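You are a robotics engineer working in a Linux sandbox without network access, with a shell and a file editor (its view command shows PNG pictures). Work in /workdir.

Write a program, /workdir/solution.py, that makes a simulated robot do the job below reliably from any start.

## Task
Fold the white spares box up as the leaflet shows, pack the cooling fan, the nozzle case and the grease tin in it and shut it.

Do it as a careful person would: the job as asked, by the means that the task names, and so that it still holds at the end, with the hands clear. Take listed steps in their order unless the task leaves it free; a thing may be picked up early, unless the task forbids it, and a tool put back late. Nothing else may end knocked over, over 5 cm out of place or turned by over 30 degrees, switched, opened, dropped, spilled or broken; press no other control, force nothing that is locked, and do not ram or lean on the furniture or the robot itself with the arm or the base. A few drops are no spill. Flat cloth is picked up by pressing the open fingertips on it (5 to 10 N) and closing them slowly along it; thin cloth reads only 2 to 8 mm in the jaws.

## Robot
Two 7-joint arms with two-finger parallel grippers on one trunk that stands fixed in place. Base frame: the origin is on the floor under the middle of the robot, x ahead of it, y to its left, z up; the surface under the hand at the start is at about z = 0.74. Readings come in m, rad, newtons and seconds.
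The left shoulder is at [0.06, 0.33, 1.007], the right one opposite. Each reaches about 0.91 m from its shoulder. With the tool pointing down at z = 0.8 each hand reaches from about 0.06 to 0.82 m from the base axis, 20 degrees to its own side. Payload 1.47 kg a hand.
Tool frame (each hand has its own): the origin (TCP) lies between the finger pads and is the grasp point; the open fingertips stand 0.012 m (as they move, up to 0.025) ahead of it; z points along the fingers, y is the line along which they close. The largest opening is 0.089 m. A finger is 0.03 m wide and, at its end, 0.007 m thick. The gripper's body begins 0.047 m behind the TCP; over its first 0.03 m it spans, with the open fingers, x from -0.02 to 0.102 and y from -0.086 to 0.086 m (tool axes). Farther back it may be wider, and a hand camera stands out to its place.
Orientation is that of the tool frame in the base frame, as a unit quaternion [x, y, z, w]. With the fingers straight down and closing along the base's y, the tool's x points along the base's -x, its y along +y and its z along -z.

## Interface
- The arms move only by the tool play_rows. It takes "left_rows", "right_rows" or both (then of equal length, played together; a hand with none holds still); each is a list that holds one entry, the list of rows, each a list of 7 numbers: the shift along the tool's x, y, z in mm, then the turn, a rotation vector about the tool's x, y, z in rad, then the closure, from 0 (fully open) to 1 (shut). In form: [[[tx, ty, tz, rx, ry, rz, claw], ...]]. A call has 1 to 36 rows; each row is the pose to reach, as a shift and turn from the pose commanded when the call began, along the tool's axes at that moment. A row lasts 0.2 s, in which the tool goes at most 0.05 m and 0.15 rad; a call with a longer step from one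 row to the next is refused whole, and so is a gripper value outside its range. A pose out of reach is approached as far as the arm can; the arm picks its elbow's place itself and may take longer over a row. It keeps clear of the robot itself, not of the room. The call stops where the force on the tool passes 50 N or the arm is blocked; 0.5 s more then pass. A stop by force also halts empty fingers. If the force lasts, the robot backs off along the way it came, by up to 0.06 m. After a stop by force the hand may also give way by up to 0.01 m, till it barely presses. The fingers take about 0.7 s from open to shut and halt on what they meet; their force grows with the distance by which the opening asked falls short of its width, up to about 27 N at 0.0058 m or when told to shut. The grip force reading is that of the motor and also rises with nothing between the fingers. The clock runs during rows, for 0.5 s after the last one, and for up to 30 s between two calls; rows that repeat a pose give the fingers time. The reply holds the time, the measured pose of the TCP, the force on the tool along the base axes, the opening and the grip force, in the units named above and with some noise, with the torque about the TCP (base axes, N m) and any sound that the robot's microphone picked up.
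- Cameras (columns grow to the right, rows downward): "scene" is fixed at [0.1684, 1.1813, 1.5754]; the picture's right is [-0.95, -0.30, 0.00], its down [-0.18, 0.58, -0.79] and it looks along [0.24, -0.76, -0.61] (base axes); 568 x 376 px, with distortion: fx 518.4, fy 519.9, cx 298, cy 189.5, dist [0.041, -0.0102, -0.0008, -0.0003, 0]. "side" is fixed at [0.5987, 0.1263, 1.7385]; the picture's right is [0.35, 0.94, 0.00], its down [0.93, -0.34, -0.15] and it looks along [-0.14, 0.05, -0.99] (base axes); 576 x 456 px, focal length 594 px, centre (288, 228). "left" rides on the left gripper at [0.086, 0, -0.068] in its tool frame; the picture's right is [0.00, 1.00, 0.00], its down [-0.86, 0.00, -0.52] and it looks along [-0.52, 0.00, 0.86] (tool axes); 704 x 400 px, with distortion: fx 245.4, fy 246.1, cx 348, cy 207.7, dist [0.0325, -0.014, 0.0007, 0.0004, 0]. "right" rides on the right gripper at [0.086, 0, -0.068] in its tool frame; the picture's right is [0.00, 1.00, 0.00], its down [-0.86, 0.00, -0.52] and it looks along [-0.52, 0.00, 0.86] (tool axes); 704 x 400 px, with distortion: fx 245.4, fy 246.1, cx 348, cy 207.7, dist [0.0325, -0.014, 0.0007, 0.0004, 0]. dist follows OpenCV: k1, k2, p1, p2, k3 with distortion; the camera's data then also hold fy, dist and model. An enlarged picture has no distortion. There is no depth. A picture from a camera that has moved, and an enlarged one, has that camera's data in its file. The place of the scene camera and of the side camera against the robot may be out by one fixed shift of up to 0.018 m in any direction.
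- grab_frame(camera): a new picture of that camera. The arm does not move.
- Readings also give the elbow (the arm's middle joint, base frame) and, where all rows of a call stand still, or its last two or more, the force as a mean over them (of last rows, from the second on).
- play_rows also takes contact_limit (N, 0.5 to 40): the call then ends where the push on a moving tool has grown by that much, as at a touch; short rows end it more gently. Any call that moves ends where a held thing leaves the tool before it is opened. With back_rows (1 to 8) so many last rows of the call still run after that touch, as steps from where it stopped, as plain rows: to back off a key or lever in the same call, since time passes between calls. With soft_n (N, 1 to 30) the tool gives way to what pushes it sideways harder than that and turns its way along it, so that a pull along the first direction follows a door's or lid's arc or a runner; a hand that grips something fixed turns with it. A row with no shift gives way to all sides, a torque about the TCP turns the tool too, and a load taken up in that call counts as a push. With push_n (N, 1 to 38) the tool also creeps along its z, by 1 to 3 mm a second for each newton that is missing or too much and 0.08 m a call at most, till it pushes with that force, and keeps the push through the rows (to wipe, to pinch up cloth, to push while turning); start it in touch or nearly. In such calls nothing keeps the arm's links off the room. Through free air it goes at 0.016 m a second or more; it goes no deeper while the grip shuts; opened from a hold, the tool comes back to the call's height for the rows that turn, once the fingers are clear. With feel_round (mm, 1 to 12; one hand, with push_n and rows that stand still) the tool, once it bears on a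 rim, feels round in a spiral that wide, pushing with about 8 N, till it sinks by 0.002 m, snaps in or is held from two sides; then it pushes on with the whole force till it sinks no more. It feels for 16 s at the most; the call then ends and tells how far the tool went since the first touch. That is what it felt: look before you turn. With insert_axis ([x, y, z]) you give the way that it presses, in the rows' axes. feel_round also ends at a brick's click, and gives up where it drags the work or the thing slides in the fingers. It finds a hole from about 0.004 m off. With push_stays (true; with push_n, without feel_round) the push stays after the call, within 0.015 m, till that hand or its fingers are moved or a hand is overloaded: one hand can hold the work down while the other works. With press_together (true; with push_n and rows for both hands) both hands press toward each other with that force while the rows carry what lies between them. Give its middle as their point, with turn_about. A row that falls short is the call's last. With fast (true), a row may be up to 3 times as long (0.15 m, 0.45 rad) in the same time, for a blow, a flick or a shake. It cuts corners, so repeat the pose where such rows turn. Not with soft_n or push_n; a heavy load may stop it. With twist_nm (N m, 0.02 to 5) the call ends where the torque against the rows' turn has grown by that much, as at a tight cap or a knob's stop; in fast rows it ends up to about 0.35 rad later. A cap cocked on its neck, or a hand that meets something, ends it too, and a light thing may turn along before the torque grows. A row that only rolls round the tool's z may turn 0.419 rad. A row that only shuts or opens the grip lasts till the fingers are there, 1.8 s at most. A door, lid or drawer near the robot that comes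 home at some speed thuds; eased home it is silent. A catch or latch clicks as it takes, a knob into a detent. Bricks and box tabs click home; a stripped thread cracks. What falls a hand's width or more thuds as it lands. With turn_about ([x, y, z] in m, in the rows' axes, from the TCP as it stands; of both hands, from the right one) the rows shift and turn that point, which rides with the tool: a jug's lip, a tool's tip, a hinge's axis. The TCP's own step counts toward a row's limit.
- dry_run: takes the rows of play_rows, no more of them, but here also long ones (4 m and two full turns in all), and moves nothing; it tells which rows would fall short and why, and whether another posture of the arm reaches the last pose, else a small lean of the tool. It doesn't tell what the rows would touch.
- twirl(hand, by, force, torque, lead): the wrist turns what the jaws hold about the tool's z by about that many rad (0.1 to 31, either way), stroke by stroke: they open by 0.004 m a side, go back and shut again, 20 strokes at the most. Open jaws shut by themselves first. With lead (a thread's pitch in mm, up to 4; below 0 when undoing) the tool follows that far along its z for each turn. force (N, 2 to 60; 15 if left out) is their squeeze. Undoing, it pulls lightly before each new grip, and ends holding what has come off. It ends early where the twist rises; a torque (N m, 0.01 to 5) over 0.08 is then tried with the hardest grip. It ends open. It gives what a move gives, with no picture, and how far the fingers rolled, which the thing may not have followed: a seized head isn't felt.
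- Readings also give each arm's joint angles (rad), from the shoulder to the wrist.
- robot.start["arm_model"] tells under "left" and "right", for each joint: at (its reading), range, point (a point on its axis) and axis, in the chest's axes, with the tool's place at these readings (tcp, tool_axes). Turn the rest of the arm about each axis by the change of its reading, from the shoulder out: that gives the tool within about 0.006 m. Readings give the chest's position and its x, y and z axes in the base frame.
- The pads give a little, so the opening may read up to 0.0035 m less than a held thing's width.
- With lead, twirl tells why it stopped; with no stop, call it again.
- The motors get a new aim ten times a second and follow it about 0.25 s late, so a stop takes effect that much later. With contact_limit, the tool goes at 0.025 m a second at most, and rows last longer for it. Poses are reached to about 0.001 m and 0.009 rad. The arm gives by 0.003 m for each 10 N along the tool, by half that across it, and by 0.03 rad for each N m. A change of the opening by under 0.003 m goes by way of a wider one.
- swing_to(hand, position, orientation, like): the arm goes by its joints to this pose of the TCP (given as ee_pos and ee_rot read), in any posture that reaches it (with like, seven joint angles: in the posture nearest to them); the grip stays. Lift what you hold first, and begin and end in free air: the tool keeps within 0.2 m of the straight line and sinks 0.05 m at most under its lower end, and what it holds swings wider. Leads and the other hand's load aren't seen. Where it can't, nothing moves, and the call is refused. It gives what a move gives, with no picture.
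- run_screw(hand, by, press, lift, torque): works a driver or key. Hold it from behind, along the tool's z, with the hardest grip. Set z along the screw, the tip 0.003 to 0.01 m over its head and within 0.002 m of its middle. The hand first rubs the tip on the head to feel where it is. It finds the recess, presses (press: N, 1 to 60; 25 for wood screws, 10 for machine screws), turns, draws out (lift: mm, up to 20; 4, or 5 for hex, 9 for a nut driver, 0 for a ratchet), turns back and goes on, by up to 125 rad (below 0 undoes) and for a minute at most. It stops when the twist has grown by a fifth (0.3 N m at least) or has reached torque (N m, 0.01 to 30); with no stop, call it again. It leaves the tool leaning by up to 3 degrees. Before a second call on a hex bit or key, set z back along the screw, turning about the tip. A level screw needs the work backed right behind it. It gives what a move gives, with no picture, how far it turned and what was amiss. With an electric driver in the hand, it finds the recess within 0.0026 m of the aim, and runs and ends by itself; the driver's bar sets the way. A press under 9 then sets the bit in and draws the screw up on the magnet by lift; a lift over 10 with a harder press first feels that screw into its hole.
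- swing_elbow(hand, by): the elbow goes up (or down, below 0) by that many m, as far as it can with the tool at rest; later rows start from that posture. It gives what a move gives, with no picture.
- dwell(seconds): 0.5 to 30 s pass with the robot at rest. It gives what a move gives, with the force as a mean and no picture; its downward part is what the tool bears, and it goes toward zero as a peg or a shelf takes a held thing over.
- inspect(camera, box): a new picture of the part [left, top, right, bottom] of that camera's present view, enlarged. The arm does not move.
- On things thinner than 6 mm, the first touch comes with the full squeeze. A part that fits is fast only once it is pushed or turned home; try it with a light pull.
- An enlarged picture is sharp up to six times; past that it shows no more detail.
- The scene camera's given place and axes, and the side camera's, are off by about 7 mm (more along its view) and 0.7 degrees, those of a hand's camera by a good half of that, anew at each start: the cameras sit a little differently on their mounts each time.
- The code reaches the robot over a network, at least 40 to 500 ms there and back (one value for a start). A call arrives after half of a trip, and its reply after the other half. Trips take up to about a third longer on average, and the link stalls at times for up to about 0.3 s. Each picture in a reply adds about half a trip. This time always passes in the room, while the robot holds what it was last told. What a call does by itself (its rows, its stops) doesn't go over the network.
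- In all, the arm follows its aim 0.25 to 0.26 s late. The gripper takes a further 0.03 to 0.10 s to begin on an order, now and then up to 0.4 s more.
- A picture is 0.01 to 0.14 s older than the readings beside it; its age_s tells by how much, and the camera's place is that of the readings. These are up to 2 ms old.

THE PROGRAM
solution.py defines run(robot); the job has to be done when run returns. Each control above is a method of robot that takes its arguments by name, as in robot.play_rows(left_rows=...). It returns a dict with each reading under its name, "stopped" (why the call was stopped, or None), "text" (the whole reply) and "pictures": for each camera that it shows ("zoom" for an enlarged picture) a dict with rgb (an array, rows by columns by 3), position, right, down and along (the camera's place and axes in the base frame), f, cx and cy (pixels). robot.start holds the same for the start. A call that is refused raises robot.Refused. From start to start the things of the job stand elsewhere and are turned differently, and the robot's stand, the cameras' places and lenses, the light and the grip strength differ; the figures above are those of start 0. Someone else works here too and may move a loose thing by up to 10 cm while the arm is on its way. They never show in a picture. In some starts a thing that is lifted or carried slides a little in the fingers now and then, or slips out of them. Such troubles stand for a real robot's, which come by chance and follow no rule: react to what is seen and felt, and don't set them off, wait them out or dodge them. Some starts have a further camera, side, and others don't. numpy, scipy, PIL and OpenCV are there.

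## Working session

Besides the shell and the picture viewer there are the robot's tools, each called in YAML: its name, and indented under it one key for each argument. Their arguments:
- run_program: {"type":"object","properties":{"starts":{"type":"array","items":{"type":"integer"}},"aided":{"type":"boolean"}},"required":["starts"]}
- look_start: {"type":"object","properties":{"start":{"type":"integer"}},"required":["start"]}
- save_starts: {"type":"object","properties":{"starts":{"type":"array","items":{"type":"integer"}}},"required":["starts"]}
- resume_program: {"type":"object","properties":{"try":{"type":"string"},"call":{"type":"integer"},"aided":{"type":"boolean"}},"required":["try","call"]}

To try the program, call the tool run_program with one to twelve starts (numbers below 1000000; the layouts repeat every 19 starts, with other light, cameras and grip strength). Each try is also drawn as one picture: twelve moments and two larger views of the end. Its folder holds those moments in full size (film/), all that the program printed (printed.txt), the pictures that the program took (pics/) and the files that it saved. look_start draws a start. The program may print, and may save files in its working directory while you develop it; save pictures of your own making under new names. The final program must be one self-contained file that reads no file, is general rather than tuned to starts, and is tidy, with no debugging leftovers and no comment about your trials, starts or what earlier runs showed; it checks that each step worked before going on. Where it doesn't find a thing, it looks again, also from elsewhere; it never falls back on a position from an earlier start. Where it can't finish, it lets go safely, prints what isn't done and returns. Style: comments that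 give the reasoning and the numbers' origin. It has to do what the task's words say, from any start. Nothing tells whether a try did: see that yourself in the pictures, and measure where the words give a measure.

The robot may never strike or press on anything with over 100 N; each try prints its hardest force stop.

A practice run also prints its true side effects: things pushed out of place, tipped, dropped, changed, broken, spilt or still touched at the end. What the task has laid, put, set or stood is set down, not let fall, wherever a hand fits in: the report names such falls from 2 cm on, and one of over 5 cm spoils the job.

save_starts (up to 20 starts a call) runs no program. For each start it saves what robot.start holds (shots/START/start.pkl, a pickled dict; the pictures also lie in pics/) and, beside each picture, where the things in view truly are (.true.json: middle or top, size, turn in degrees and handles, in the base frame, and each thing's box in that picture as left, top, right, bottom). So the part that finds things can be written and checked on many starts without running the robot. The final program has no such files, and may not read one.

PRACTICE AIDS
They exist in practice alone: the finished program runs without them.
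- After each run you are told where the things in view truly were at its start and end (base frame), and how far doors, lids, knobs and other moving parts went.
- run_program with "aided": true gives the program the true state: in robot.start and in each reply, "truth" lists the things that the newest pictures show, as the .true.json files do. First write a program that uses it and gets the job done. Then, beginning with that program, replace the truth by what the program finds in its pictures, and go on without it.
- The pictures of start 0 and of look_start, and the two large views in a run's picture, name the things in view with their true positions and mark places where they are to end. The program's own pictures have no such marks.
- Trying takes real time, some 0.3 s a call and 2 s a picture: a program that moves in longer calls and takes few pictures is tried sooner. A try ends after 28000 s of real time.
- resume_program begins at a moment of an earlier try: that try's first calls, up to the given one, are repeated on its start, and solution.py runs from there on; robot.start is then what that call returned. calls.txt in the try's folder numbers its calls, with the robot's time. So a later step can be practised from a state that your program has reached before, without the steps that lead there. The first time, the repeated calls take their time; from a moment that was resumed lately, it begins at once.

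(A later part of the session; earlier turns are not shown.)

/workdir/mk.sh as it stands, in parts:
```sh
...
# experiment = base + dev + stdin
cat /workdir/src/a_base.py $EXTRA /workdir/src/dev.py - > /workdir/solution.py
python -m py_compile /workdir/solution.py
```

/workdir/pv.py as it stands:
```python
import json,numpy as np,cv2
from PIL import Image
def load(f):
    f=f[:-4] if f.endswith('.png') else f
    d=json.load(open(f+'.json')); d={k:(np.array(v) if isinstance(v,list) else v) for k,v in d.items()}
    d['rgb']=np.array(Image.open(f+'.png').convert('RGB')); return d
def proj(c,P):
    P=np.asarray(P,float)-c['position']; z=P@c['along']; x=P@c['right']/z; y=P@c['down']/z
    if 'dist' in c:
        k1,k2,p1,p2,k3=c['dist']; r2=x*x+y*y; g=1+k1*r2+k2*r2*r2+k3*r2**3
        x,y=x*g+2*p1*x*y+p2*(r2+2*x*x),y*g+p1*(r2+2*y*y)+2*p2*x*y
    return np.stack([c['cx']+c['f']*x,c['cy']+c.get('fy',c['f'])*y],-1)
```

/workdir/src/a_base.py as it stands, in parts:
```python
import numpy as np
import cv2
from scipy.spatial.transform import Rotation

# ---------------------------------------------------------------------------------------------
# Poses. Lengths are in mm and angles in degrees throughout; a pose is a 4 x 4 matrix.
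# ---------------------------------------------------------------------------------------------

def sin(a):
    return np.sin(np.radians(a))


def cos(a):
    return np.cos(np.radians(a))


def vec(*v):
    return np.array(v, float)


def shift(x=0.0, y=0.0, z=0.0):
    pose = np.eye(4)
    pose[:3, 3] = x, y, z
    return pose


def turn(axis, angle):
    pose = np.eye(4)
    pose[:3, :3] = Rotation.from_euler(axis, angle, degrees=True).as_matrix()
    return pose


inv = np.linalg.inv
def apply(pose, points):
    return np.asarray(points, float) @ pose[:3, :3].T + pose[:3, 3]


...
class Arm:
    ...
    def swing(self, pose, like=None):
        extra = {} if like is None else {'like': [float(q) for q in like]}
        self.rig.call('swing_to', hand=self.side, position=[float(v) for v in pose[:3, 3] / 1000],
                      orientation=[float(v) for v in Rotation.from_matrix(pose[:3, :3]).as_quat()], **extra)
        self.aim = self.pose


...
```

View /workdir/v/a.png

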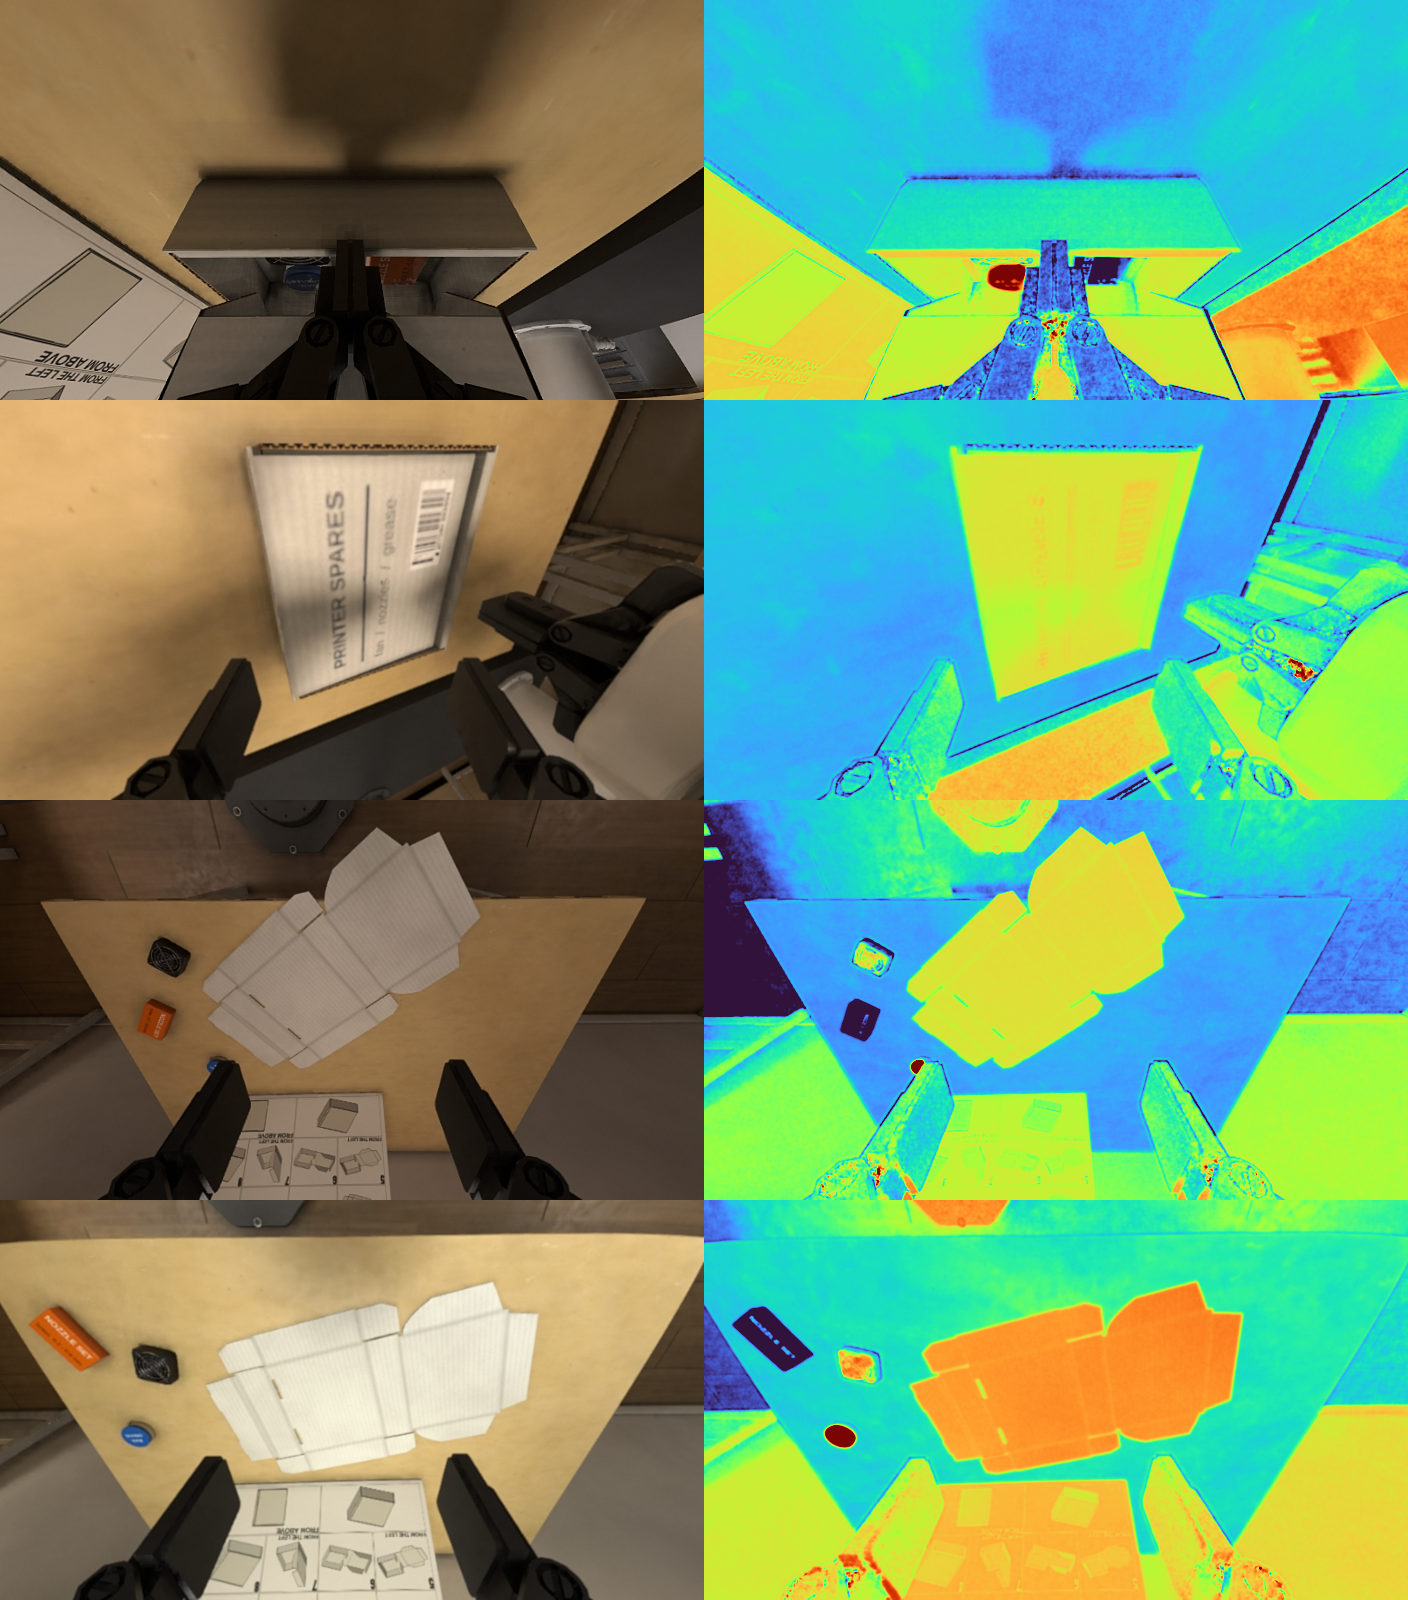

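```bash
cd /workdir; mkdir -p old; cp src/*.py old/; python - <<'E'
s=open('src/a_base.py').read()
s=s.replace('''import numpy as np
import cv2
from scipy.spatial.transform import Rotation
''','''import cv2
import numpy as np
from scipy.ndimage import gaussian_filter1d, map_coordinates
from scipy.optimize import least_squares, minimize
from scipy.spatial.transform import Rotation
''')
s=s.replace('''    pose = np.eye(4)
    pose[:3, :3] = Rotation.from_euler(axis, angle, degrees=True).as_matrix()
    return pose
''','''    i, j = {'x': (1, 2), 'y': (2, 0), 'z': (0, 1)}[axis]
    pose = np.eye(4)
    pose[i, i] = pose[j, j] = cos(angle)
    pose[j, i], pose[i, j] = sin(angle), -sin(angle)
    return pose
''')
open('src/a_base.py','w').write(s)
E
cat > src/b_box.py <<'E'


# ---------------------------------------------------------------------------------------------
# The box. Its frame lies on the table under the middle of its floor: y runs from the front wall
# to the lid, x to the right as seen from the front. Sizes are measured from enlarged pictures.
# ---------------------------------------------------------------------------------------------
TABLE = 740.0
CARD = 3.0
SIDES = {-1: 'left', 1: 'right'}
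ENDS = {-1: 'front', 1: 'back'}


class Panel:
    """A convex piece of the flat blank. It leaves its parent at `hinge`, in the direction `out`."""

    def __init__(self, parent, hinge, out, corners):
        self.parent = parent
        self.frame = shift(*hinge) @ turn('z', out + 180)  # y along the crease, x toward the parent
        self.unframe = inv(shift(z=CARD / 2) @ self.frame)
        self.corners = cv2.convexHull(np.array(corners, np.float32))[:, 0].astype(float)
        self.width = -apply(inv(self.frame), np.c_[self.corners, 0 * self.corners[:, 0]])[:, 0].min()
        planes, marks = [(0, 0, 1, -CARD), (0, 0, -1, 0)], []
        for a, b in zip(self.corners, np.roll(self.corners, -1, 0)):
            length = np.linalg.norm(b - a)
            along = (b - a) / length
            normal = vec(along[1], -along[0])
            planes.append((*normal, 0, -normal @ a))
            marks += [(*a + s * along, z, *normal, 0) for s in np.arange(2.5, length - 2, 4) for z in (0, CARD)]
        self.planes = np.array(planes, float)  # the two white faces, then the cut edges
        self.marks = np.array(marks)           # points round both faces, with their outward normals

    def bend(self, angle):
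        return shift(z=CARD / 2) @ self.frame @ turn('y', angle) @ self.unframe


def make_panels():
    def across(*half):
        return [(s * x, y) for x, y in half for s in SIDES]

    panels = {
        'floor': Panel(None, (0, 0), 0, across((91.5, -81.5), (91.5, 81.5))),
        'front wall': Panel('floor', (0, -81.5), -90, across((93.5, -81.5), (93.5, -131))),
        'wall top': Panel('front wall', (0, -131), -90, across((93.5, -131), (93.5, -137.5))),
        'inner wall': Panel('wall top', (0, -137.5), -90, across((89, -137.5), (86.3, -185))),
        'back wall': Panel('floor', (0, 81.5), 90, across((92.3, 81.5), (92.3, 131))),
        'lid': Panel('back wall', (0, 131), 90, across((88.2, 131), (88.2, 284))),
        'lid flap': Panel('lid', (0, 284), 90, across((83, 284), (71.5, 325)))}
    for s, side in SIDES.items():
        def mirrored(*corners):
            return [(s * x, y) for x, y in corners]

        panels[f'{side} side'] = Panel('floor', (s * 91.5, 0), 90 - 90 * s, mirrored(
            (91.5, -78.5), (141, -78.5), (141, 78.5), (91.5, 78.5)))
        panels[f'{side} lid wing'] = Panel('lid', (s * 88.2, 207), 90 - 90 * s, mirrored(
            (88.2, 138), (104, 148), (119, 164), (129, 182), (129, 262), (88.2, 277)))
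        for e, end in ENDS.items():
            far = e * 137 - 1.5
            panels[f'{side} {end} ear'] = Panel(f'{side} side', (s * 116, e * 78.5), 90 * e, mirrored(
                (95, e * 78.5), (140, e * 78.5), (140, far - e * 20), (130, far), (95, far)))
    return panels


PANELS = make_panels()


class Box:
    """Where the box stands (x, y, yaw) and how far each panel is folded up from its parent."""

    def __init__(self, place, angle=None):
        self.place = vec(*place)
        self.angle = dict(angle or dict.fromkeys(PANELS, 0.0))

    @property
    def pose(self):
        return shift(*self.place[:2], TABLE) @ turn('z', self.place[2])

    def poses(self):
        """For each panel, what takes its points from the flat blank to the base frame."""
        poses = {None: self.pose}
        for name, panel in PANELS.items():
            angle = self.angle[name]
            poses[name] = poses[panel.parent] @ panel.bend(angle) if angle else poses[panel.parent]
        del poses[None]
        return poses

    def cast(self, origin, rays):
        """For each ray, the number of the panel whose white face it meets first, else -1."""
        nearest, white = np.full(len(rays), np.inf), np.full(len(rays), -1)
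        for number, (name, pose) in enumerate(self.poses().items()):
            planes = PANELS[name].planes @ inv(pose)
            rate = rays @ planes[:, :3].T + 1e-12
            cross = -(planes[:, :3] @ origin + planes[:, 3]) / rate
            entry = np.where(rate < 0, cross, -np.inf)
            first = entry.max(1)
            hit = (first > 0) & (first < nearest) & (first < np.where(rate > 0, cross, np.inf).min(1))
            nearest[hit] = first[hit]
            white[hit] = np.where(entry[hit].argmax(1) < 2, number, -1)
        return white
E
cat > src/c_see.py <<'E'


# ---------------------------------------------------------------------------------------------
# Seeing. Card and table are about equally bright, but log(blue / red), here "blueness", is 0.43
# higher on the card in any light or shadow. The card's cut edges are brown like the table.
# ---------------------------------------------------------------------------------------------
WHITE = 0.43


class Eye:
    """A hand's camera: how it sits on its mount (turn in degrees, shift) and how it sees the table."""

    def __init__(self):
        self.mount = np.zeros(6)
        self.table = None


class View:
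    def __init__(self, picture, eye):
        self.eye = eye
        self.lens = np.array([[picture['f'], 0, picture['cx'] - 0.5],
                              [0, picture.get('fy', picture['f']), picture['cy'] - 0.5], [0, 0, 1]])
        rgb = cv2.undistort(np.float32(picture['rgb']), self.lens, vec(*picture.get('dist', [0] * 5)))
        red, green, blue = np.log(cv2.GaussianBlur(rgb, (0, 0), 0.7) + 2).transpose(2, 0, 1)
        self.nominal = shift(*vec(*picture['position']) * 1000)
        self.nominal[:3, :3] = np.array([picture[axis] for axis in ('right', 'down', 'along')]).T
        colours = np.dstack([blue - red, green - red, red])
        bright = colours[red > np.percentile(red, 95) - 0.5]
        if eye.table is None:  # the bright pixels fall into two groups; the less blue one is the table
            split = bright[:, 0].mean()
            for _ in range(8):
                split = (np.median(bright[bright[:, 0] < split, 0]) + np.median(bright[bright[:, 0] >= split, 0])) / 2
            eye.table = np.median(bright[bright[:, 0] < split], 0)[:2]
        self.colours = np.float32(colours - [*eye.table, np.median(bright[:, 2])])  # all 0 on the lit table

    @property
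    def pose(self):
        mount = shift(*self.eye.mount[3:])
        mount[:3, :3] = Rotation.from_rotvec(self.eye.mount[:3], degrees=True).as_matrix()
        return self.nominal @ mount

    def project(self, points):
        seen = apply(inv(self.pose), points) @ self.lens.T
        return seen[..., :2] / np.maximum(seen[..., 2:], 1e-3)

    def rays(self, pixels):
        return np.c_[pixels, np.ones(len(pixels))] @ (self.pose[:3, :3] @ inv(self.lens)).T

    def at(self, pixels, channel):
        """Blueness (0), greenness (1) or log brightness (2) at those pixels; nan outside the picture."""
        return map_coordinates(self.colours[..., channel], (pixels[..., 1], pixels[..., 0]), order=1, cval=np.nan)

    def whiteness(self, points):
        """1 on card, 0 on the table; nan where unseen, or too dark to tell, as on the fingers."""
        pixels = self.project(points)
        return np.where(self.at(pixels, 2) > -1.1, np.clip(self.at(pixels, 0) / WHITE, 0, 1), np.nan)


def grid(middle, half, step, z):
    """Points on a level square; rows run along y, columns along x."""
    line = np.arange(-half, half + 0.1, step)
    x, y = np.meshgrid(middle[0] + line, middle[1] + line)
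    return np.dstack([x, y, np.full_like(x, z)])


def mean_of(layers, unknown):
    layers = np.array(layers)
    count = np.isfinite(layers).sum(0)
    return np.where(count > 0, np.nansum(layers, 0) / np.maximum(count, 1), unknown)


def search(box, views, span, turns):
    """Puts the box where its outline matches best, within `span` of its place and those turns."""
    step, half = 4.0, 360
    points = grid(box.place, half, step, TABLE + CARD)
    origin = views[0].pose[:3, 3]
    shape = np.float32(box.cast(origin, points.reshape(-1, 3) - origin) >= 0).reshape(points.shape[:2])
    outline = shape - cv2.GaussianBlur(shape, (0, 0), 3)
    points = grid(box.place, half + span, step, TABLE + CARD)
    white = np.float32(mean_of([view.whiteness(points) for view in views], 0.5))
    found = []
    for angle in turns:
        turned = cv2.warpAffine(outline, cv2.getRotationMatrix2D((half / step,) * 2, -float(angle), 1), outline.shape)
        _, score, _, (i, j) = cv2.minMaxLoc(cv2.matchTemplate(white, turned, cv2.TM_CCORR))
        found.append((score, i * step - span, j * step - span, angle))
    box.place += max(found)[1:]


def outline_in(box, view, names):
    """The points on the outline of those panels where that view should show white against brown:
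    for each its panel, its place on the blank, its pixel and the outward normal in the picture."""
    poses, found = box.poses(), []
    for number, name in enumerate(PANELS):
        if name in names:
            marks = PANELS[name].marks
            above = apply(inv(poses[name]), view.pose[:3, 3])[2] > CARD / 2
            marks = marks[(marks[:, 2] > 0) == above]
            along = np.cross(marks[:, 3:], (0, 0, 1))
            pixel, ahead, beyond = (view.project(apply(poses[name], marks[:, :3] + d)) for d in (0, along, marks[:, 3:]))
            normal = (ahead - pixel)[:, ::-1] * (1, -1)
            normal *= np.sign(np.sum(normal * (beyond - pixel), 1, keepdims=True))
            normal /= np.linalg.norm(normal, axis=1, keepdims=True) + 1e-9
            found.append(np.c_[np.full(len(marks), number), marks[:, :3], pixel, normal])
    found = np.vstack(found)
    found = found[np.isfinite(view.at(found[:, 4:6], 0))]
    inside, outside = (box.cast(view.pose[:3, 3], view.rays(found[:, 4:6] + d * found[:, 6:])) for d in (-1.5, 1.8))
    found = found[(inside == found[:, 0]) & (outside < 0)]
    return found[:, 0].astype(int), found[:, 1:4], found[:, 4:6], found[:, 6:]


def edge_offsets(view, pixels, normals, reach):
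    """How far along each normal the blueness drops most steeply; nan where it doesn't drop."""
    line = np.arange(-reach - 3, reach + 3.1, 0.5)
    probes = pixels[:, None] + line[:, None] * normals[:, None]
    lit = view.at(probes, 2) > -1.5
    drop = -gaussian_filter1d(np.where(lit, view.at(probes, 0), np.nan), 1.2, order=1, truncate=3)
    best = np.argmax(np.nan_to_num(drop) * (abs(line) <= reach) / (1 + (line / reach) ** 2), 1).clip(1, len(line) - 2)
    a, b, c = (drop[np.arange(len(best)), best + k] for k in (-1, 0, 1))
    # A step of a third of WHITE, blurred over a pixel or two, still drops by 0.02 in half a pixel.
    return np.where((b > 0.02) & (b >= a) & (b >= c), line[best] + 0.25 * (a - c) / (a - 2 * b + c - 1e-9), np.nan)


def fit(box, views, sure, loose=(), eyes=()):
    """Moves the box, the `loose` panels' angles and the mounts of those `eyes` till the outlines of
    the `sure` and loose panels lie on the edges in the views. Returns, for each view, the number
    of outline points that then lie within a pixel of an edge and the number looked for."""
    start = np.r_[box.place, [box.angle[name] for name in loose], np.zeros(6 * len(eyes))]
    spread = np.r_[30, 30, 10, [10] * len(loose), [0.5, 0.5, 0.5, 4, 4, 4] * len(eyes)]

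    def take(values):
        box.place = values[:3].copy()
        box.angle.update(zip(loose, values[3:]))
        for eye, mount in zip(eyes, values[3 + len(loose):].reshape(-1, 6)):
            eye.mount = mount.copy()

    def misses(values):
        take(values)
        poses = np.array(list(box.poses().values()))
        return [np.sum((view.project(np.einsum('nij,nj->ni', poses[panel, :3], marks)) - edge) * normal, 1)
                for view, (panel, marks, edge, normal, _) in zip(views, matches)]

    values = np.r_[start[:3 + len(loose)], *[eye.mount for eye in eyes]]
    for reach in (8, 5, 3, 2):
        matches = []
        for view in views:
            panel, marks, pixels, normals = outline_in(box, view, [*sure, *loose])
            offset = edge_offsets(view, pixels, normals, reach)
            ok = np.isfinite(offset)
            matches.append((panel[ok], np.c_[marks, np.ones(len(ok))][ok],
                            (pixels + offset[:, None] * normals)[ok], normals[ok], len(ok)))
        values = least_squares(lambda v: np.concatenate([*misses(v), (v - start) / spread]), values,
                               loss='cauchy', f_scale=reach / 4, x_scale=spread, xtol=1e-4, ftol=1e-4).x
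    return [(int(np.sum(abs(miss) < 1)), match[-1]) for miss, match in zip(misses(values), matches)]
E
cat > lib.py <<'E'
import glob,json,time
exec(''.join(open(f).read() for f in sorted(glob.glob('/workdir/src/[a-h]_*.py')) if 'fold' not in f and 'lid' not in f))
from pv import load
np.set_printoptions(precision=1,suppress=True,linewidth=200)
def survey(d,eyes=None):
    eyes=eyes or {'left':Eye(),'right':Eye()}
    fs=[f for f in sorted(glob.glob(d+'/pics/*.png')) if '000_' not in f and ('left' in f or 'right' in f)][:6]
    return [View(load(f),eyes[f.split('_')[-1][:-4]]) for f in fs],eyes,fs
def overlay(box,view,f,k=2):
    im=cv2.undistort(load(f)['rgb'],view.lens,load(f)['dist'])[...,::-1]
    im=cv2.resize(im,None,fx=k,fy=k,interpolation=cv2.INTER_CUBIC)
    p,m,px,n=outline_in(box,view,list(PANELS)); o=edge_offsets(view,px,n,2)
    for q,e in zip(px,o): cv2.circle(im,tuple(np.int32(((q+.5)*k-.5)*16)),16,(0,255,0) if abs(e)<1 else (0,0,255),-1,cv2.LINE_AA,4)
    return im
E
cat > t4.py <<'E'
from lib import *
import pickle
res={}
for s in range(6):
    d=f'runs/045_start{s}'; t0=time.time()
    V,eyes,fs=survey(d); T=json.load(open(d+'/truth.json'))['']
    box=Box((480,150,0)); search(box,V,320,np.arange(-180,180,3)); p0=box.place.copy(); t1=time.time()
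    q=fit(box,V,list(PANELS),eyes=list(eyes.values()));q=fit(box,V,list(PANELS),eyes=list(eyes.values()))
    print(s,p0,box.place,T['centre'][:2],T['yaw'],q,np.round(eyes['left'].mount,2),eyes['right'].mount,'%.1f %.1f'%(t1-t0,time.time()-t1))
    o=[]
    for v in V:
        b=Box(box.place+[3,-3,1]); fit(b,[v],list(PANELS)); o.append(b.place-box.place)
        p,m,px,n=outline_in(box,v,list(PANELS)); e=edge_offsets(v,px,n,4)
        for pi,mi,pxi,ni,ei in zip(p,m,px,n,e):
            if np.isfinite(ei):
                r=v.rays(np.array([pxi+ei*ni]))[0]; c=v.pose[:3,3]; P=c+r*(743-c[2])/r[2]
                res.setdefault((pi,*mi[:2]),[]).append(apply(inv(box.pose),P)[:2]-mi[:2])
    print('   ',*o)
pickle.dump(res,open('v/res.pkl','wb'))
im=np.full((1300,700,3),255,np.uint8); P=lambda p:(int((p[0]+150)*2.3),int((340-p[1])*2.3))
for pn in PANELS.values(): cv2.polylines(im,[np.array([P(c) for c in pn.corners])],True,(150,150,150))
for k,v in res.items():
    m=np.median(v,0); cv2.line(im,P(k[1:]),P(np.array(k[1:])+m*8),(0,0,255),1)
cv2.imwrite('v/a.png',im)
E
python t4.py
```

```text
0 [536. 270.  15.] [536.4 269.3  13.3] [0.535, 0.269] 14.0 [(242, 391), (180, 318), (186, 340), (253, 390), (267, 386), (146, 289)] [ 0.2 -0.3  0.8  5.7  3.   5.7] [ 0.  -0.2  0.1  0.9  2.8 -0.7] 2.0 2.9
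    [0.1 0.3 0. ] [-0.2  0.6 -0. ] [ 0. -0.  0.] [-0.  -0.1 -0. ] [ 0.2 -0.3  0.1] [ 0.  -0.2  0. ]
1 [412. 174. -18.] [414.4 173.6 -18.2] [0.416, 0.174] -18.0 [(268, 393), (217, 368), (258, 417), (284, 394), (291, 389), (243, 393)] [-0.1  0.1  0.  -0.6  1.6  1.1] [ 0.2 -0.1  0.1  2.  -3.9 -8.5] 2.1 3.1
    [ 0.1  0.2 -0. ] [-0.   0.1 -0. ] [ 0.   0.2 -0. ] [-0.  -0.4  0. ] [-0.3 -0.4 -0. ] [ 0.1 -0.1  0. ]
2 [404. 218.  21.] [405.8 211.6  20.6] [0.405, 0.212] 21.0 [(269, 418), (214, 325), (223, 393), (193, 332), (283, 391), (222, 407)] [-0.5 -0.4 -0.2 -0.6  2.5  1.7] [ 0.3 -0.5 -0.3  2.5 -1.5  7.7] 2.0 2.9
    [ 0. -0. -0.] [-0.1  0.  -0. ] [ 0.1 -0.1  0. ] [ 0.   0.1 -0. ] [-0.  -0.3 -0. ] [-0.1  0.3  0. ]
3 [536.  34.   9.] [534.2  32.5   7.8] [0.534, 0.033] 8.0 [(236, 390), (236, 394), (220, 348), (268, 390), (284, 390), (162, 348)] [-0.1 -0.5 -0.2  6.4  2.2 -5.9] [ 0.3 -0.3  0.1  1.6 -0.1  6.8] 2.0 3.2
    [ 0.1  0.1 -0.1] [-0.   0.1 -0. ] [-0.   0.1  0. ] [-0.1 -0.1 -0. ] [ 0.   0.1 -0. ] [ 0.  -0.1  0. ]
4 [468. 114.  39.] [468.1 117.3  38.5] [0.469, 0.116] 38.0 [(286, 392), (244, 390), (237, 389), (235, 393), (265, 390), (274, 411)] [ 0.   0.   0.1  1.2 -1.4 -1.2] [ 0.1  0.3 -0.2  0.5  5.  -4.3] 2.5 3.4
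    [-0.1  0.2 -0. ] [ 0.1 -0.   0. ] [-0.1  0.2 -0. ] [ 0.1 -0.2 -0.1] [ 0.1 -0.3  0.1] [-0. -0.  0.]
5 [568. -18.   0.] [568.5 -21.   -0.9] [0.569, -0.021] -1.0 [(264, 392), (239, 394), (180, 236), (298, 391), (242, 389), (155, 266)] [-0.3  0.1 -0.  -2.2  1.8 -1.7] [ 0.1 -0.   0.3  1.1 -3.9 -8.9] 2.1 2.9
    [-0.  0.  0.] [-0.  0.  0.] [-0.1  0.  -0. ] [ 0.2 -0.2  0.1] [-0.2  0.   0. ] [ 0.1  0.  -0. ]
```

View /workdir/v/a.png

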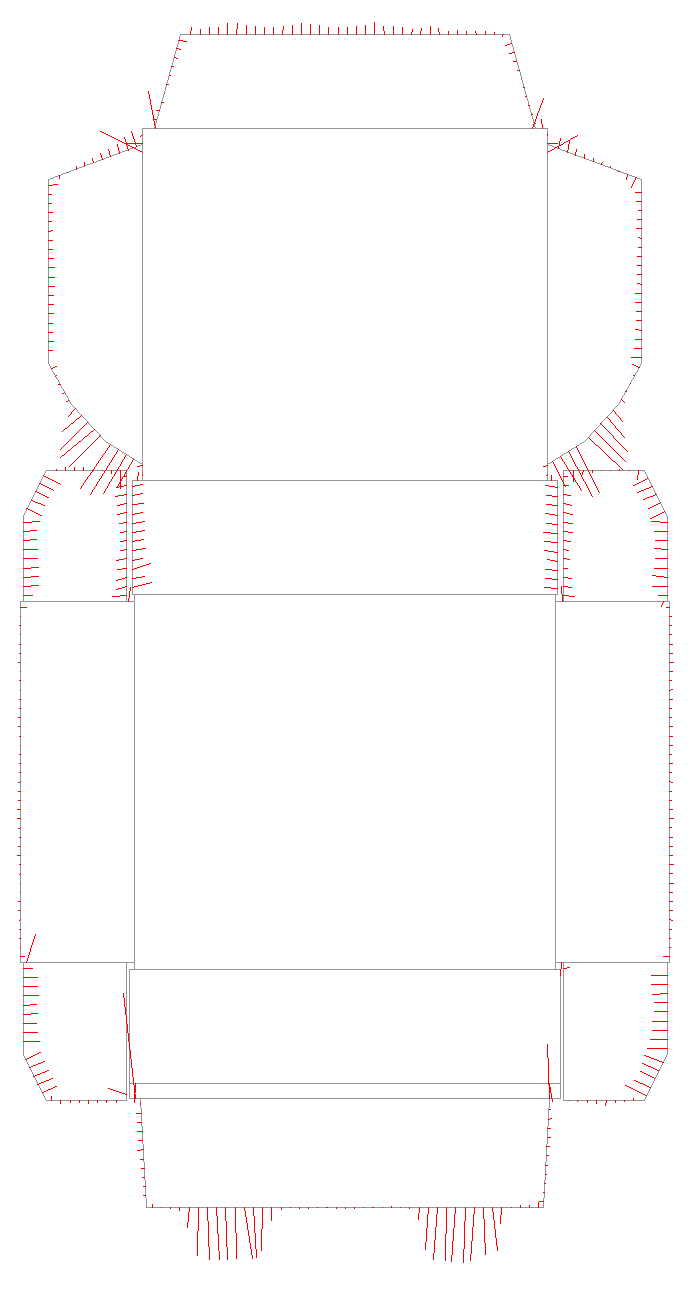

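```bash
cd /workdir; python - <<'E'
s=open('src/b_box.py').read()
s=s.replace("(88.2, 138), (104, 148), (119, 164), (129, 182), (129, 262), (88.2, 277)","(88.2, 135.5), (104.5, 145.5), (119.5, 163), (128.7, 182), (128.7, 262), (88.2, 277.5)")
s=s.replace("(95, e * 78.5), (140, e * 78.5), (140, far - e * 20), (130, far), (95, far)","(94.5, e * 78.5), (139.2, e * 78.5), (139.2, far - e * 20), (129.2, far), (94.5, far)")
s=s.replace("across((92.3, 81.5), (92.3, 131))","across((91.7, 81.5), (91.7, 131))").replace("(71.5, 325)","(71.5, 325.5)")
s=s.replace("across((89, -137.5), (86.3, -185))),","across((89.2, -137.5), (86.5, -185))),")
s=s.replace('''        for e, end in ENDS.items():
''','''        panels[f'{side} tab'] = Panel('inner wall', (s * 51, -185), -90, mirrored(
            (34, -185), (68, -185), (66, -188), (36, -188)))
        for e, end in ENDS.items():
''')
open('src/b_box.py','w').write(s)
E
cat >> lib.py <<'E'
def fine(T):
    "box place from all pivots and centres of flat panels"
    ref={'back wall':(0,81.5,0,106.25),'lid':(0,131,0,207.5),'front wall':(0,-81.5,0,-106.25),'wall top':(0,-131,0,-134.25),'left side':(-91.5,0,-116.25,0),'right side':(91.5,0,116.25,0),'lid flap':(0,284,0,304.7)}
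    A=[(0,0)];B=[T['']['centre'][:2]]
    for n,r in ref.items():
        if n in T and abs(T[n]['now'])<1: A+=[r[:2],r[2:]];B+=[T[n]['pivot'][:2],T[n]['centre'][:2]]
    A=np.array(A);B=np.array(B)*1000;a=A-A.mean(0);b=B-B.mean(0)
    y=np.degrees(np.arctan2(np.sum(a[:,0]*b[:,1]-a[:,1]*b[:,0]),np.sum(a*b))) if len(A)>3 else T['']['yaw']
    return np.r_[B.mean(0)-turn('z',y)[:2,:2]@A.mean(0),y]
E
cat > t4.py <<'E'
from lib import *
np.set_printoptions(precision=2)
for s in range(6):
    d=f'runs/045_start{s}'; t0=time.time()
    V,eyes,fs=survey(d); T=json.load(open(d+'/truth.json'))
    box=Box((480,150,0)); search(box,V,320,np.arange(-180,180,3))
    for k in range(3):
        q=fit(box,V,list(PANELS),eyes=list(eyes.values())); print(s,box.place-fine(T),end=' ')
    print([round(a/b,2) for a,b in q],eyes['left'].mount,eyes['right'].mount)
cv2.imwrite('v/a.png',np.vstack([overlay(box,V[i],fs[i]) for i in (1,5)]))
E
python t4.py
```

```text
0 [ 1.62  0.06 -0.3 ] 0 [ 1.63  0.04 -0.3 ] 0 [ 1.62  0.05 -0.3 ] [0.8, 0.71, 0.84, 0.81, 0.77, 0.8] [ 0.24 -0.29  0.78  5.99  2.92  6.13] [ 0.02 -0.2   0.09  0.45  2.56 -0.2 ]
1 [-1.27 -0.14  0.16] 1 [-1.27 -0.14  0.16] 1 [-1.27 -0.14  0.16] [0.75, 0.78, 0.79, 0.85, 0.82, 0.83] [-0.04  0.19  0.01 -1.08  2.38  1.22] [ 0.28 -0.14  0.04  2.02 -3.43 -8.39]
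2 [ 1.2  -0.09 -0.12] 2 [ 1.2  -0.09 -0.12] 2 [ 1.2  -0.1  -0.11] [0.86, 0.79, 0.81, 0.71, 0.82, 0.76] [-0.43 -0.31 -0.13 -1.08  3.51  1.94] [ 0.25 -0.48 -0.26  2.79 -1.69  8.05]
3 [ 0.49 -0.41 -0.08] 3 [ 0.49 -0.42 -0.08] 3 [ 0.49 -0.42 -0.08] [0.79, 0.8, 0.85, 0.84, 0.91, 0.87] [-0.12 -0.48 -0.25  6.08  2.45 -5.93] [ 0.34 -0.28  0.08  1.14  0.34  6.75]
4 [-0.83  0.87  0.19] 4 [-0.84  0.86  0.19] 4 [-0.84  0.87  0.19] [0.78, 0.75, 0.69, 0.71, 0.74, 0.77] [ 0.06 -0.05  0.14  2.01 -1.23 -1.22] [ 0.06  0.27 -0.15  0.69  4.97 -4.31]
5 [-0.28 -0.41  0.17] 5 [-0.28 -0.41  0.17] 5 [-0.29 -0.41  0.17] [0.79, 0.71, 0.88, 0.81, 0.83, 0.78] [-0.26  0.18 -0.06 -2.55  2.01 -1.93] [ 0.11  0.03  0.3   0.51 -3.7  -8.9 ]
```

View /workdir/v/a.png

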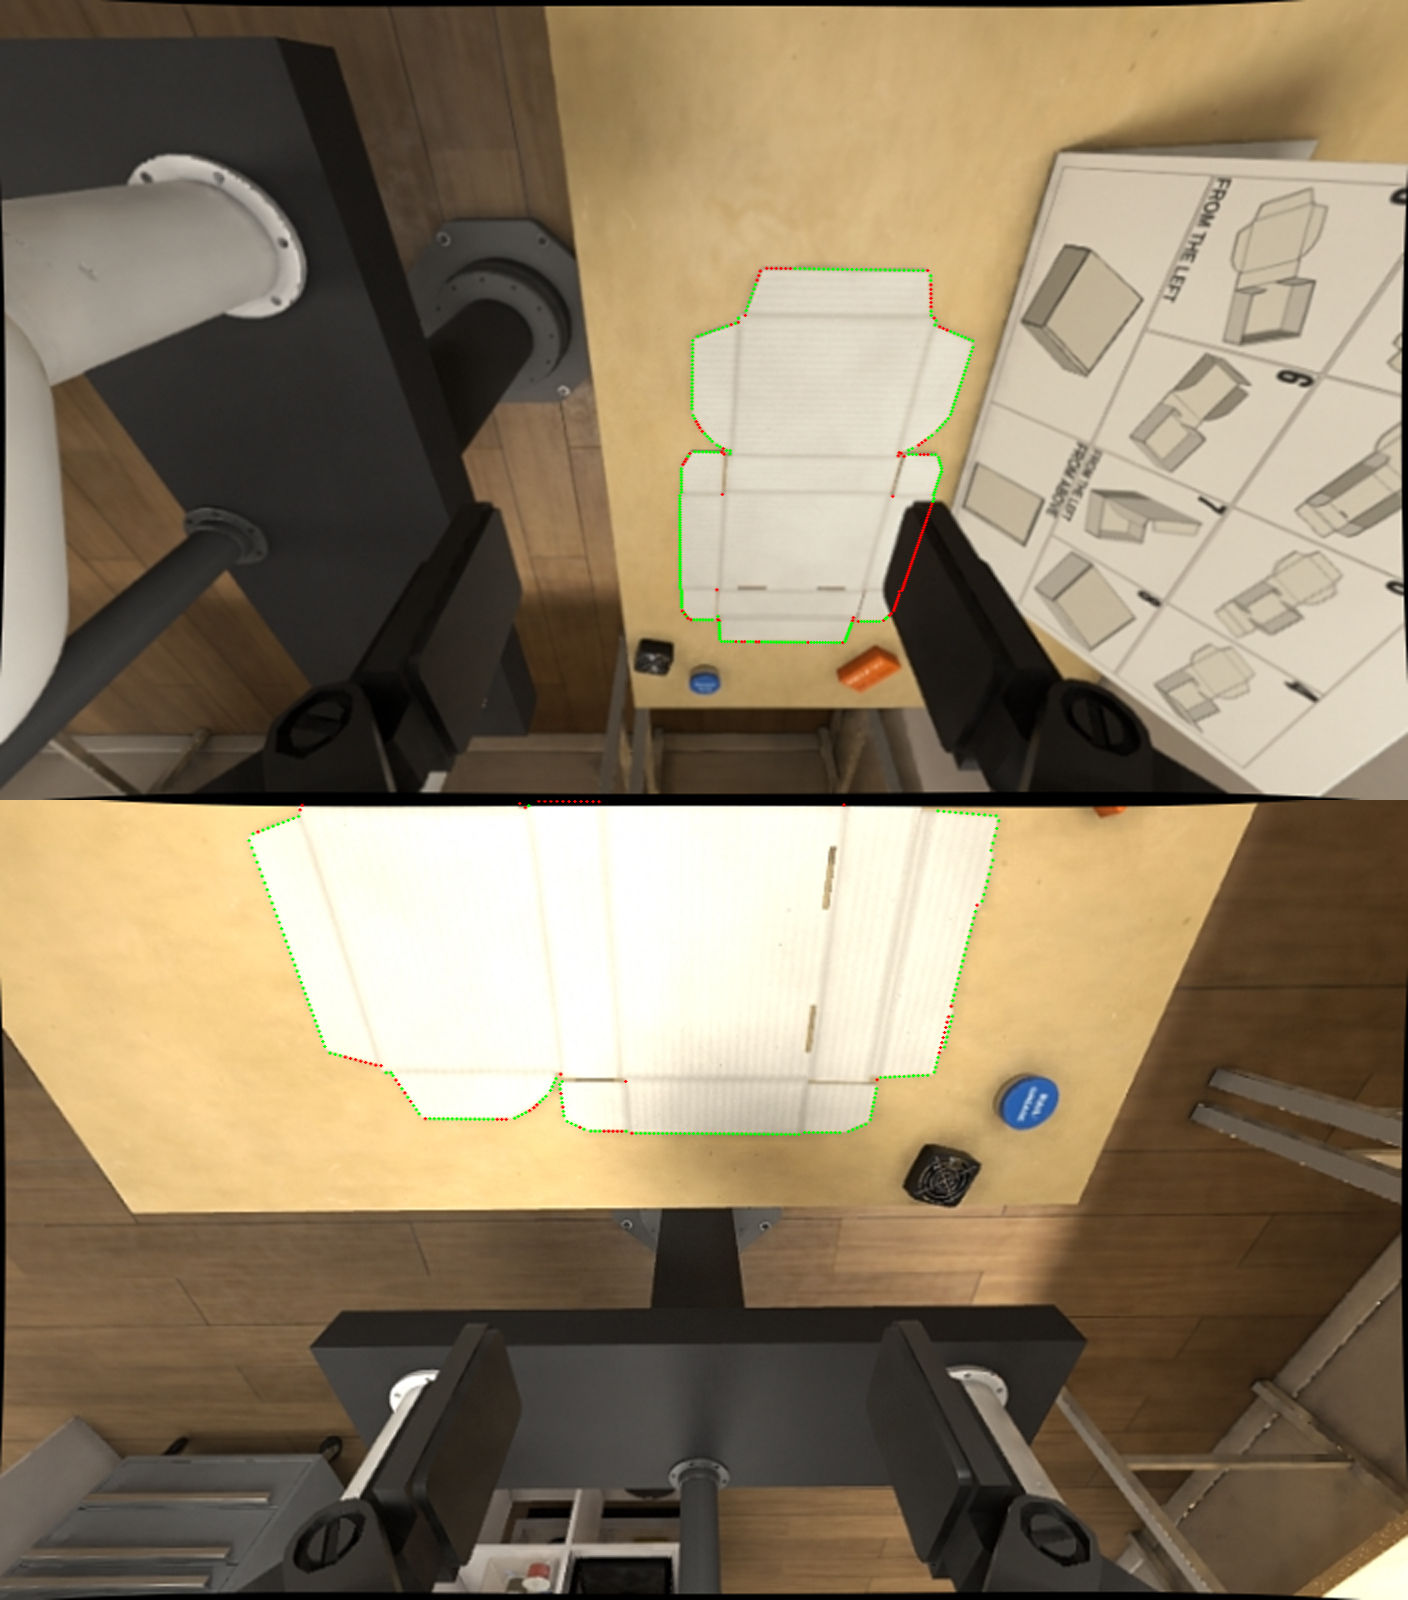

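```bash
cd /workdir; cat > t5.py <<'E'
from lib import *
np.set_printoptions(precision=2)
for s in range(6):
    d=f'runs/045_start{s}'
    V,eyes,fs=survey(d); T=json.load(open(d+'/truth.json')); E=list(eyes.values())
    box=Box(fine(T)); fit(box,V,list(PANELS),eyes=E); fit(box,V,list(PANELS),eyes=E)
    M=[]
    for v in V:
        p,m,px,n=outline_in(box,v,list(PANELS)); o=edge_offsets(v,px,n,3); k=np.isfinite(o); M.append((m[k],(px+o[:,None]*n)[k],n[k]))
    def res(x,use):
        box.place=x[:3]; out=[]
        for i,(v,(m,e,n)) in enumerate(zip(V,M)):
            j=i//3; v.eye.mount=x[3+6*j:9+6*j]; a=x[15+6*j:21+6*j]*use
            c=v.lens[:2,2]; q=(v.project(apply(box.pose,m))-c)/245
            q=q*(1+a[0]/100+a[3]/100*np.sum(q*q,1,keepdims=True))*[1,1+a[4]/100]*245+c+a[1:3]
            out.append(np.sum((q-e)*n,1)+a[5])
        return np.concatenate(out+[x[15:]*1e-2])
    x0=np.r_[box.place,E[0].mount,E[1].mount,np.zeros(12)]
    for use in ([0]*6,[0,0,0,0,0,1],[1,0,0,0,0,1],[1,1,1,0,0,1],[1]*6):
        r=least_squares(res,x0,args=(np.array(use),),loss='cauchy',f_scale=.5)
        print(s,use,'%.3f'%np.median(abs(r.fun)),r.x[:3]-fine(T),r.x[15:21],r.x[21:], r.x[[8,14]])
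E
python t5.py
```

```text
0 [0, 0, 0, 0, 0, 0] 0.089 [ 1.61  0.09 -0.29] [0. 0. 0. 0. 0. 0.] [0. 0. 0. 0. 0. 0.] [ 6.09 -0.25]
0 [0, 0, 0, 0, 0, 1] 0.083 [ 1.34  0.16 -0.22] [ 0.   -0.    0.   -0.    0.   -0.17] [0.   0.   0.   0.   0.   0.05] [ 6.78 -0.27]
0 [1, 0, 0, 0, 0, 1] 0.079 [ 1.33  0.17 -0.21] [-0.28 -0.    0.    0.    0.   -0.18] [0.32 0.   0.   0.   0.   0.05] [ 8.01 -1.71]
0 [1, 1, 1, 0, 0, 1] 0.077 [ 1.32  0.15 -0.22] [ 2.09  0.02  3.54 -0.   -0.   -0.18] [ 7.28  0.1  10.84  0.    0.    0.05] [ -3.38 -35.97]
0 [1, 1, 1, 1, 1, 1] 0.076 [ 1.27  0.23 -0.19] [ 9.37  0.15 34.36 -0.13 -4.78 -0.18] [ 1.39  0.14  3.98  0.05 -0.62  0.05] [-40.96  -7.28]
1 [0, 0, 0, 0, 0, 0] 0.086 [-1.27 -0.1   0.16] [0. 0. 0. 0. 0. 0.] [0. 0. 0. 0. 0. 0.] [ 1.18 -8.42]
1 [0, 0, 0, 0, 0, 1] 0.082 [-1.28 -0.03  0.16] [-0.   0.  -0.   0.  -0.  -0.1] [0.   0.   0.   0.   0.   0.09] [ 1.6  -8.73]
1 [1, 0, 0, 0, 0, 1] 0.082 [-1.28 -0.03  0.16] [ 0.02 -0.   -0.    0.    0.   -0.1 ] [-0.04  0.    0.    0.    0.    0.09] [ 1.5  -8.54]
1 [1, 1, 1, 0, 0, 1] 0.075 [-1.29  0.    0.16] [33.47  0.57 62.57 -0.   -0.   -0.11] [13.94 -0.01 22.61  0.    0.    0.1 ] [-171.69  -78.91]
1 [1, 1, 1, 1, 1, 1] 0.072 [-1.25  0.02  0.15] [ 44.54   0.49 126.55  -0.19 -11.12  -0.12] [ 4.95  0.29 18.3  -0.03 -2.65  0.11] [-265.08  -33.75]
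2 [0, 0, 0, 0, 0, 0] 0.090 [ 1.2  -0.1  -0.11] [0. 0. 0. 0. 0. 0.] [0. 0. 0. 0. 0. 0.] [1.93 8.04]
2 [0, 0, 0, 0, 0, 1] 0.090 [ 1.22 -0.13 -0.12] [ 0.   -0.   -0.    0.   -0.   -0.05] [ 0.    0.    0.    0.    0.   -0.02] [2.18 8.11]
2 [1, 0, 0, 0, 0, 1] 0.089 [ 1.21 -0.14 -0.11] [ 0.21  0.   -0.    0.   -0.   -0.05] [ 0.35  0.    0.    0.    0.   -0.01] [1.3  6.57]
2 [1, 1, 1, 0, 0, 1] 0.088 [ 1.21 -0.15 -0.11] [ 9.16  0.11 14.39  0.   -0.   -0.07] [ 6.08 -0.2   8.77  0.    0.   -0.01] [-42.82 -20.93]
2 [1, 1, 1, 1, 1, 1] 0.083 [ 1.2  -0.14 -0.12] [ 8.08  0.2  21.4  -0.07 -2.25 -0.08] [ 10.48   0.43  56.82  -0.06 -10.25  -0.01] [-38.33 -47.6 ]
3 [0, 0, 0, 0, 0, 0] 0.079 [ 0.49 -0.42 -0.08] [0. 0. 0. 0. 0. 0.] [0. 0. 0. 0. 0. 0.] [-5.92  6.76]
3 [0, 0, 0, 0, 0, 1] 0.084 [ 0.38 -0.37 -0.07] [ 0.    0.    0.   -0.    0.   -0.12] [ 0.    0.    0.    0.    0.   -0.06] [-5.38  7.01]
3 [1, 0, 0, 0, 0, 1] 0.084 [ 0.39 -0.38 -0.08] [ 0.2  -0.    0.    0.    0.   -0.12] [-0.02  0.    0.    0.    0.   -0.06] [-6.25  7.1 ]
3 [1, 1, 1, 0, 0, 1] 0.082 [ 0.36 -0.38 -0.09] [-5.52  0.1  -8.22 -0.   -0.   -0.12] [24.5  -0.35 42.51  0.    0.   -0.08] [  21.61 -115.2 ]
3 [1, 1, 1, 1, 1, 1] 0.078 [ 0.33 -0.37 -0.09] [ 8.91 -0.87 -8.25 -0.08  5.61 -0.13] [-9.19  0.05 18.44 -0.21 -7.16 -0.09] [-47.18  54.3 ]
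4 [0, 0, 0, 0, 0, 0] 0.119 [-0.89  0.92  0.19] [0. 0. 0. 0. 0. 0.] [0. 0. 0. 0. 0. 0.] [-1.33 -4.31]
4 [0, 0, 0, 0, 0, 1] 0.117 [-0.87  1.02  0.22] [-0.   -0.    0.   -0.    0.    0.01] [0.   0.   0.   0.   0.   0.13] [-1.36 -4.77]
4 [1, 0, 0, 0, 0, 1] 0.118 [-0.87  1.02  0.22] [-0.16  0.    0.   -0.    0.    0.02] [0.04 0.   0.   0.   0.   0.12] [-0.72 -4.93]
4 [1, 1, 1, 0, 0, 1] 0.115 [-0.91  1.    0.22] [ 57.01   1.08 129.87   0.     0.    -0.01] [14.58  0.27 23.89 -0.    0.    0.11] [-317.18  -78.33]
4 [1, 1, 1, 1, 1, 1] 0.106 [-0.85  0.92  0.22] [ 11.71   0.27 -34.94  -1.39  13.9   -0.09] [21.03  0.71 -2.99  0.36 10.58  0.1 ] [ -50.62 -102.92]
5 [0, 0, 0, 0, 0, 0] 0.084 [-0.27 -0.41  0.17] [0. 0. 0. 0. 0. 0.] [0. 0. 0. 0. 0. 0.] [-1.91 -8.92]
5 [0, 0, 0, 0, 0, 1] 0.083 [-0.39 -0.37  0.18] [ 0.   -0.   -0.    0.   -0.   -0.07] [ 0.    0.    0.    0.    0.   -0.07] [-1.63 -8.61]
5 [1, 0, 0, 0, 0, 1] 0.083 [-0.39 -0.35  0.19] [ 0.28 -0.    0.   -0.    0.   -0.08] [-0.09  0.    0.    0.    0.   -0.06] [-2.9  -8.23]
5 [1, 1, 1, 0, 0, 1] 0.080 [-0.35 -0.36  0.19] [ 6.62 -0.04  9.82 -0.   -0.   -0.06] [26.93  0.48 47.88  0.    0.   -0.05] [ -34.25 -147.92]
5 [1, 1, 1, 1, 1, 1] 0.081 [-0.39 -0.37  0.18] [ 1.87 -0.06  8.17  0.06 -1.47 -0.07] [22.04  0.61  6.97 -0.19  8.4  -0.06] [ -11.05 -112.63]
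```

```bash
cd /workdir; python - <<'E'
s=open('src/c_see.py').read()
a=s.index("    best = np.argmax(np.nan_to_num(drop)"); b=s.index("def fit(")
s=s[:a]+'''    a, b, c, line = drop[:, :-2], drop[:, 1:-1], drop[:, 2:], line[1:-1]
    # A step of a third of WHITE, blurred over a pixel or two, still drops by 0.02 in half a pixel.
    peaks = np.where((b > 0.02) & (b >= a) & (b > c) & (abs(line) <= reach), b / (1 + (line / reach) ** 2), 0)
    best = np.arange(len(peaks)), peaks.argmax(1)
    return np.where(peaks[best] > 0, (line + 0.25 * (a - c) / (a - 2 * b + c - 1e-9))[best], np.nan)


'''+s[b:]
open('src/c_see.py','w').write(s)
E
cat > t6.py <<'E'
from lib import *
out=[]
for s in range(6):
    d=f'runs/045_start{s}'
    V,eyes,fs=survey(d); T=json.load(open(d+'/truth.json')); E=list(eyes.values())
    box=Box(fine(T)); print(fit(box,V,list(PANELS),eyes=E))
    G=grid((500,150),640,4,TABLE); n=0
    for v in V:
        px=v.project(G); b,g,r=(v.at(px,k) for k in range(3))
        n=n+((abs(b)<.16)&(abs(g)<.05)&(r>-.6))
    out.append(cv2.applyColorMap(np.uint8(n*42),cv2.COLORMAP_TURBO))
cv2.imwrite('v/a.png',cv2.resize(np.vstack([np.hstack(out[:3]),np.hstack(out[3:])]),None,fx=1.4,fy=1.4,interpolation=0))
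E
python t6.py
```

```text
[(365, 388), (311, 319), (320, 332), (348, 389), (323, 377), (270, 284)]
[(381, 397), (343, 362), (378, 416), (402, 418), (346, 382), (362, 393)]
[(393, 416), (311, 329), (357, 394), (337, 357), (349, 380), (390, 422)]
[(352, 387), (347, 390), (336, 348), (360, 389), (379, 383), (334, 341)]
[(403, 409), (358, 385), (331, 384), (353, 389), (357, 395), (363, 405)]
[(348, 389), (338, 391), (228, 244), (347, 389), (354, 384), (251, 276)]
```

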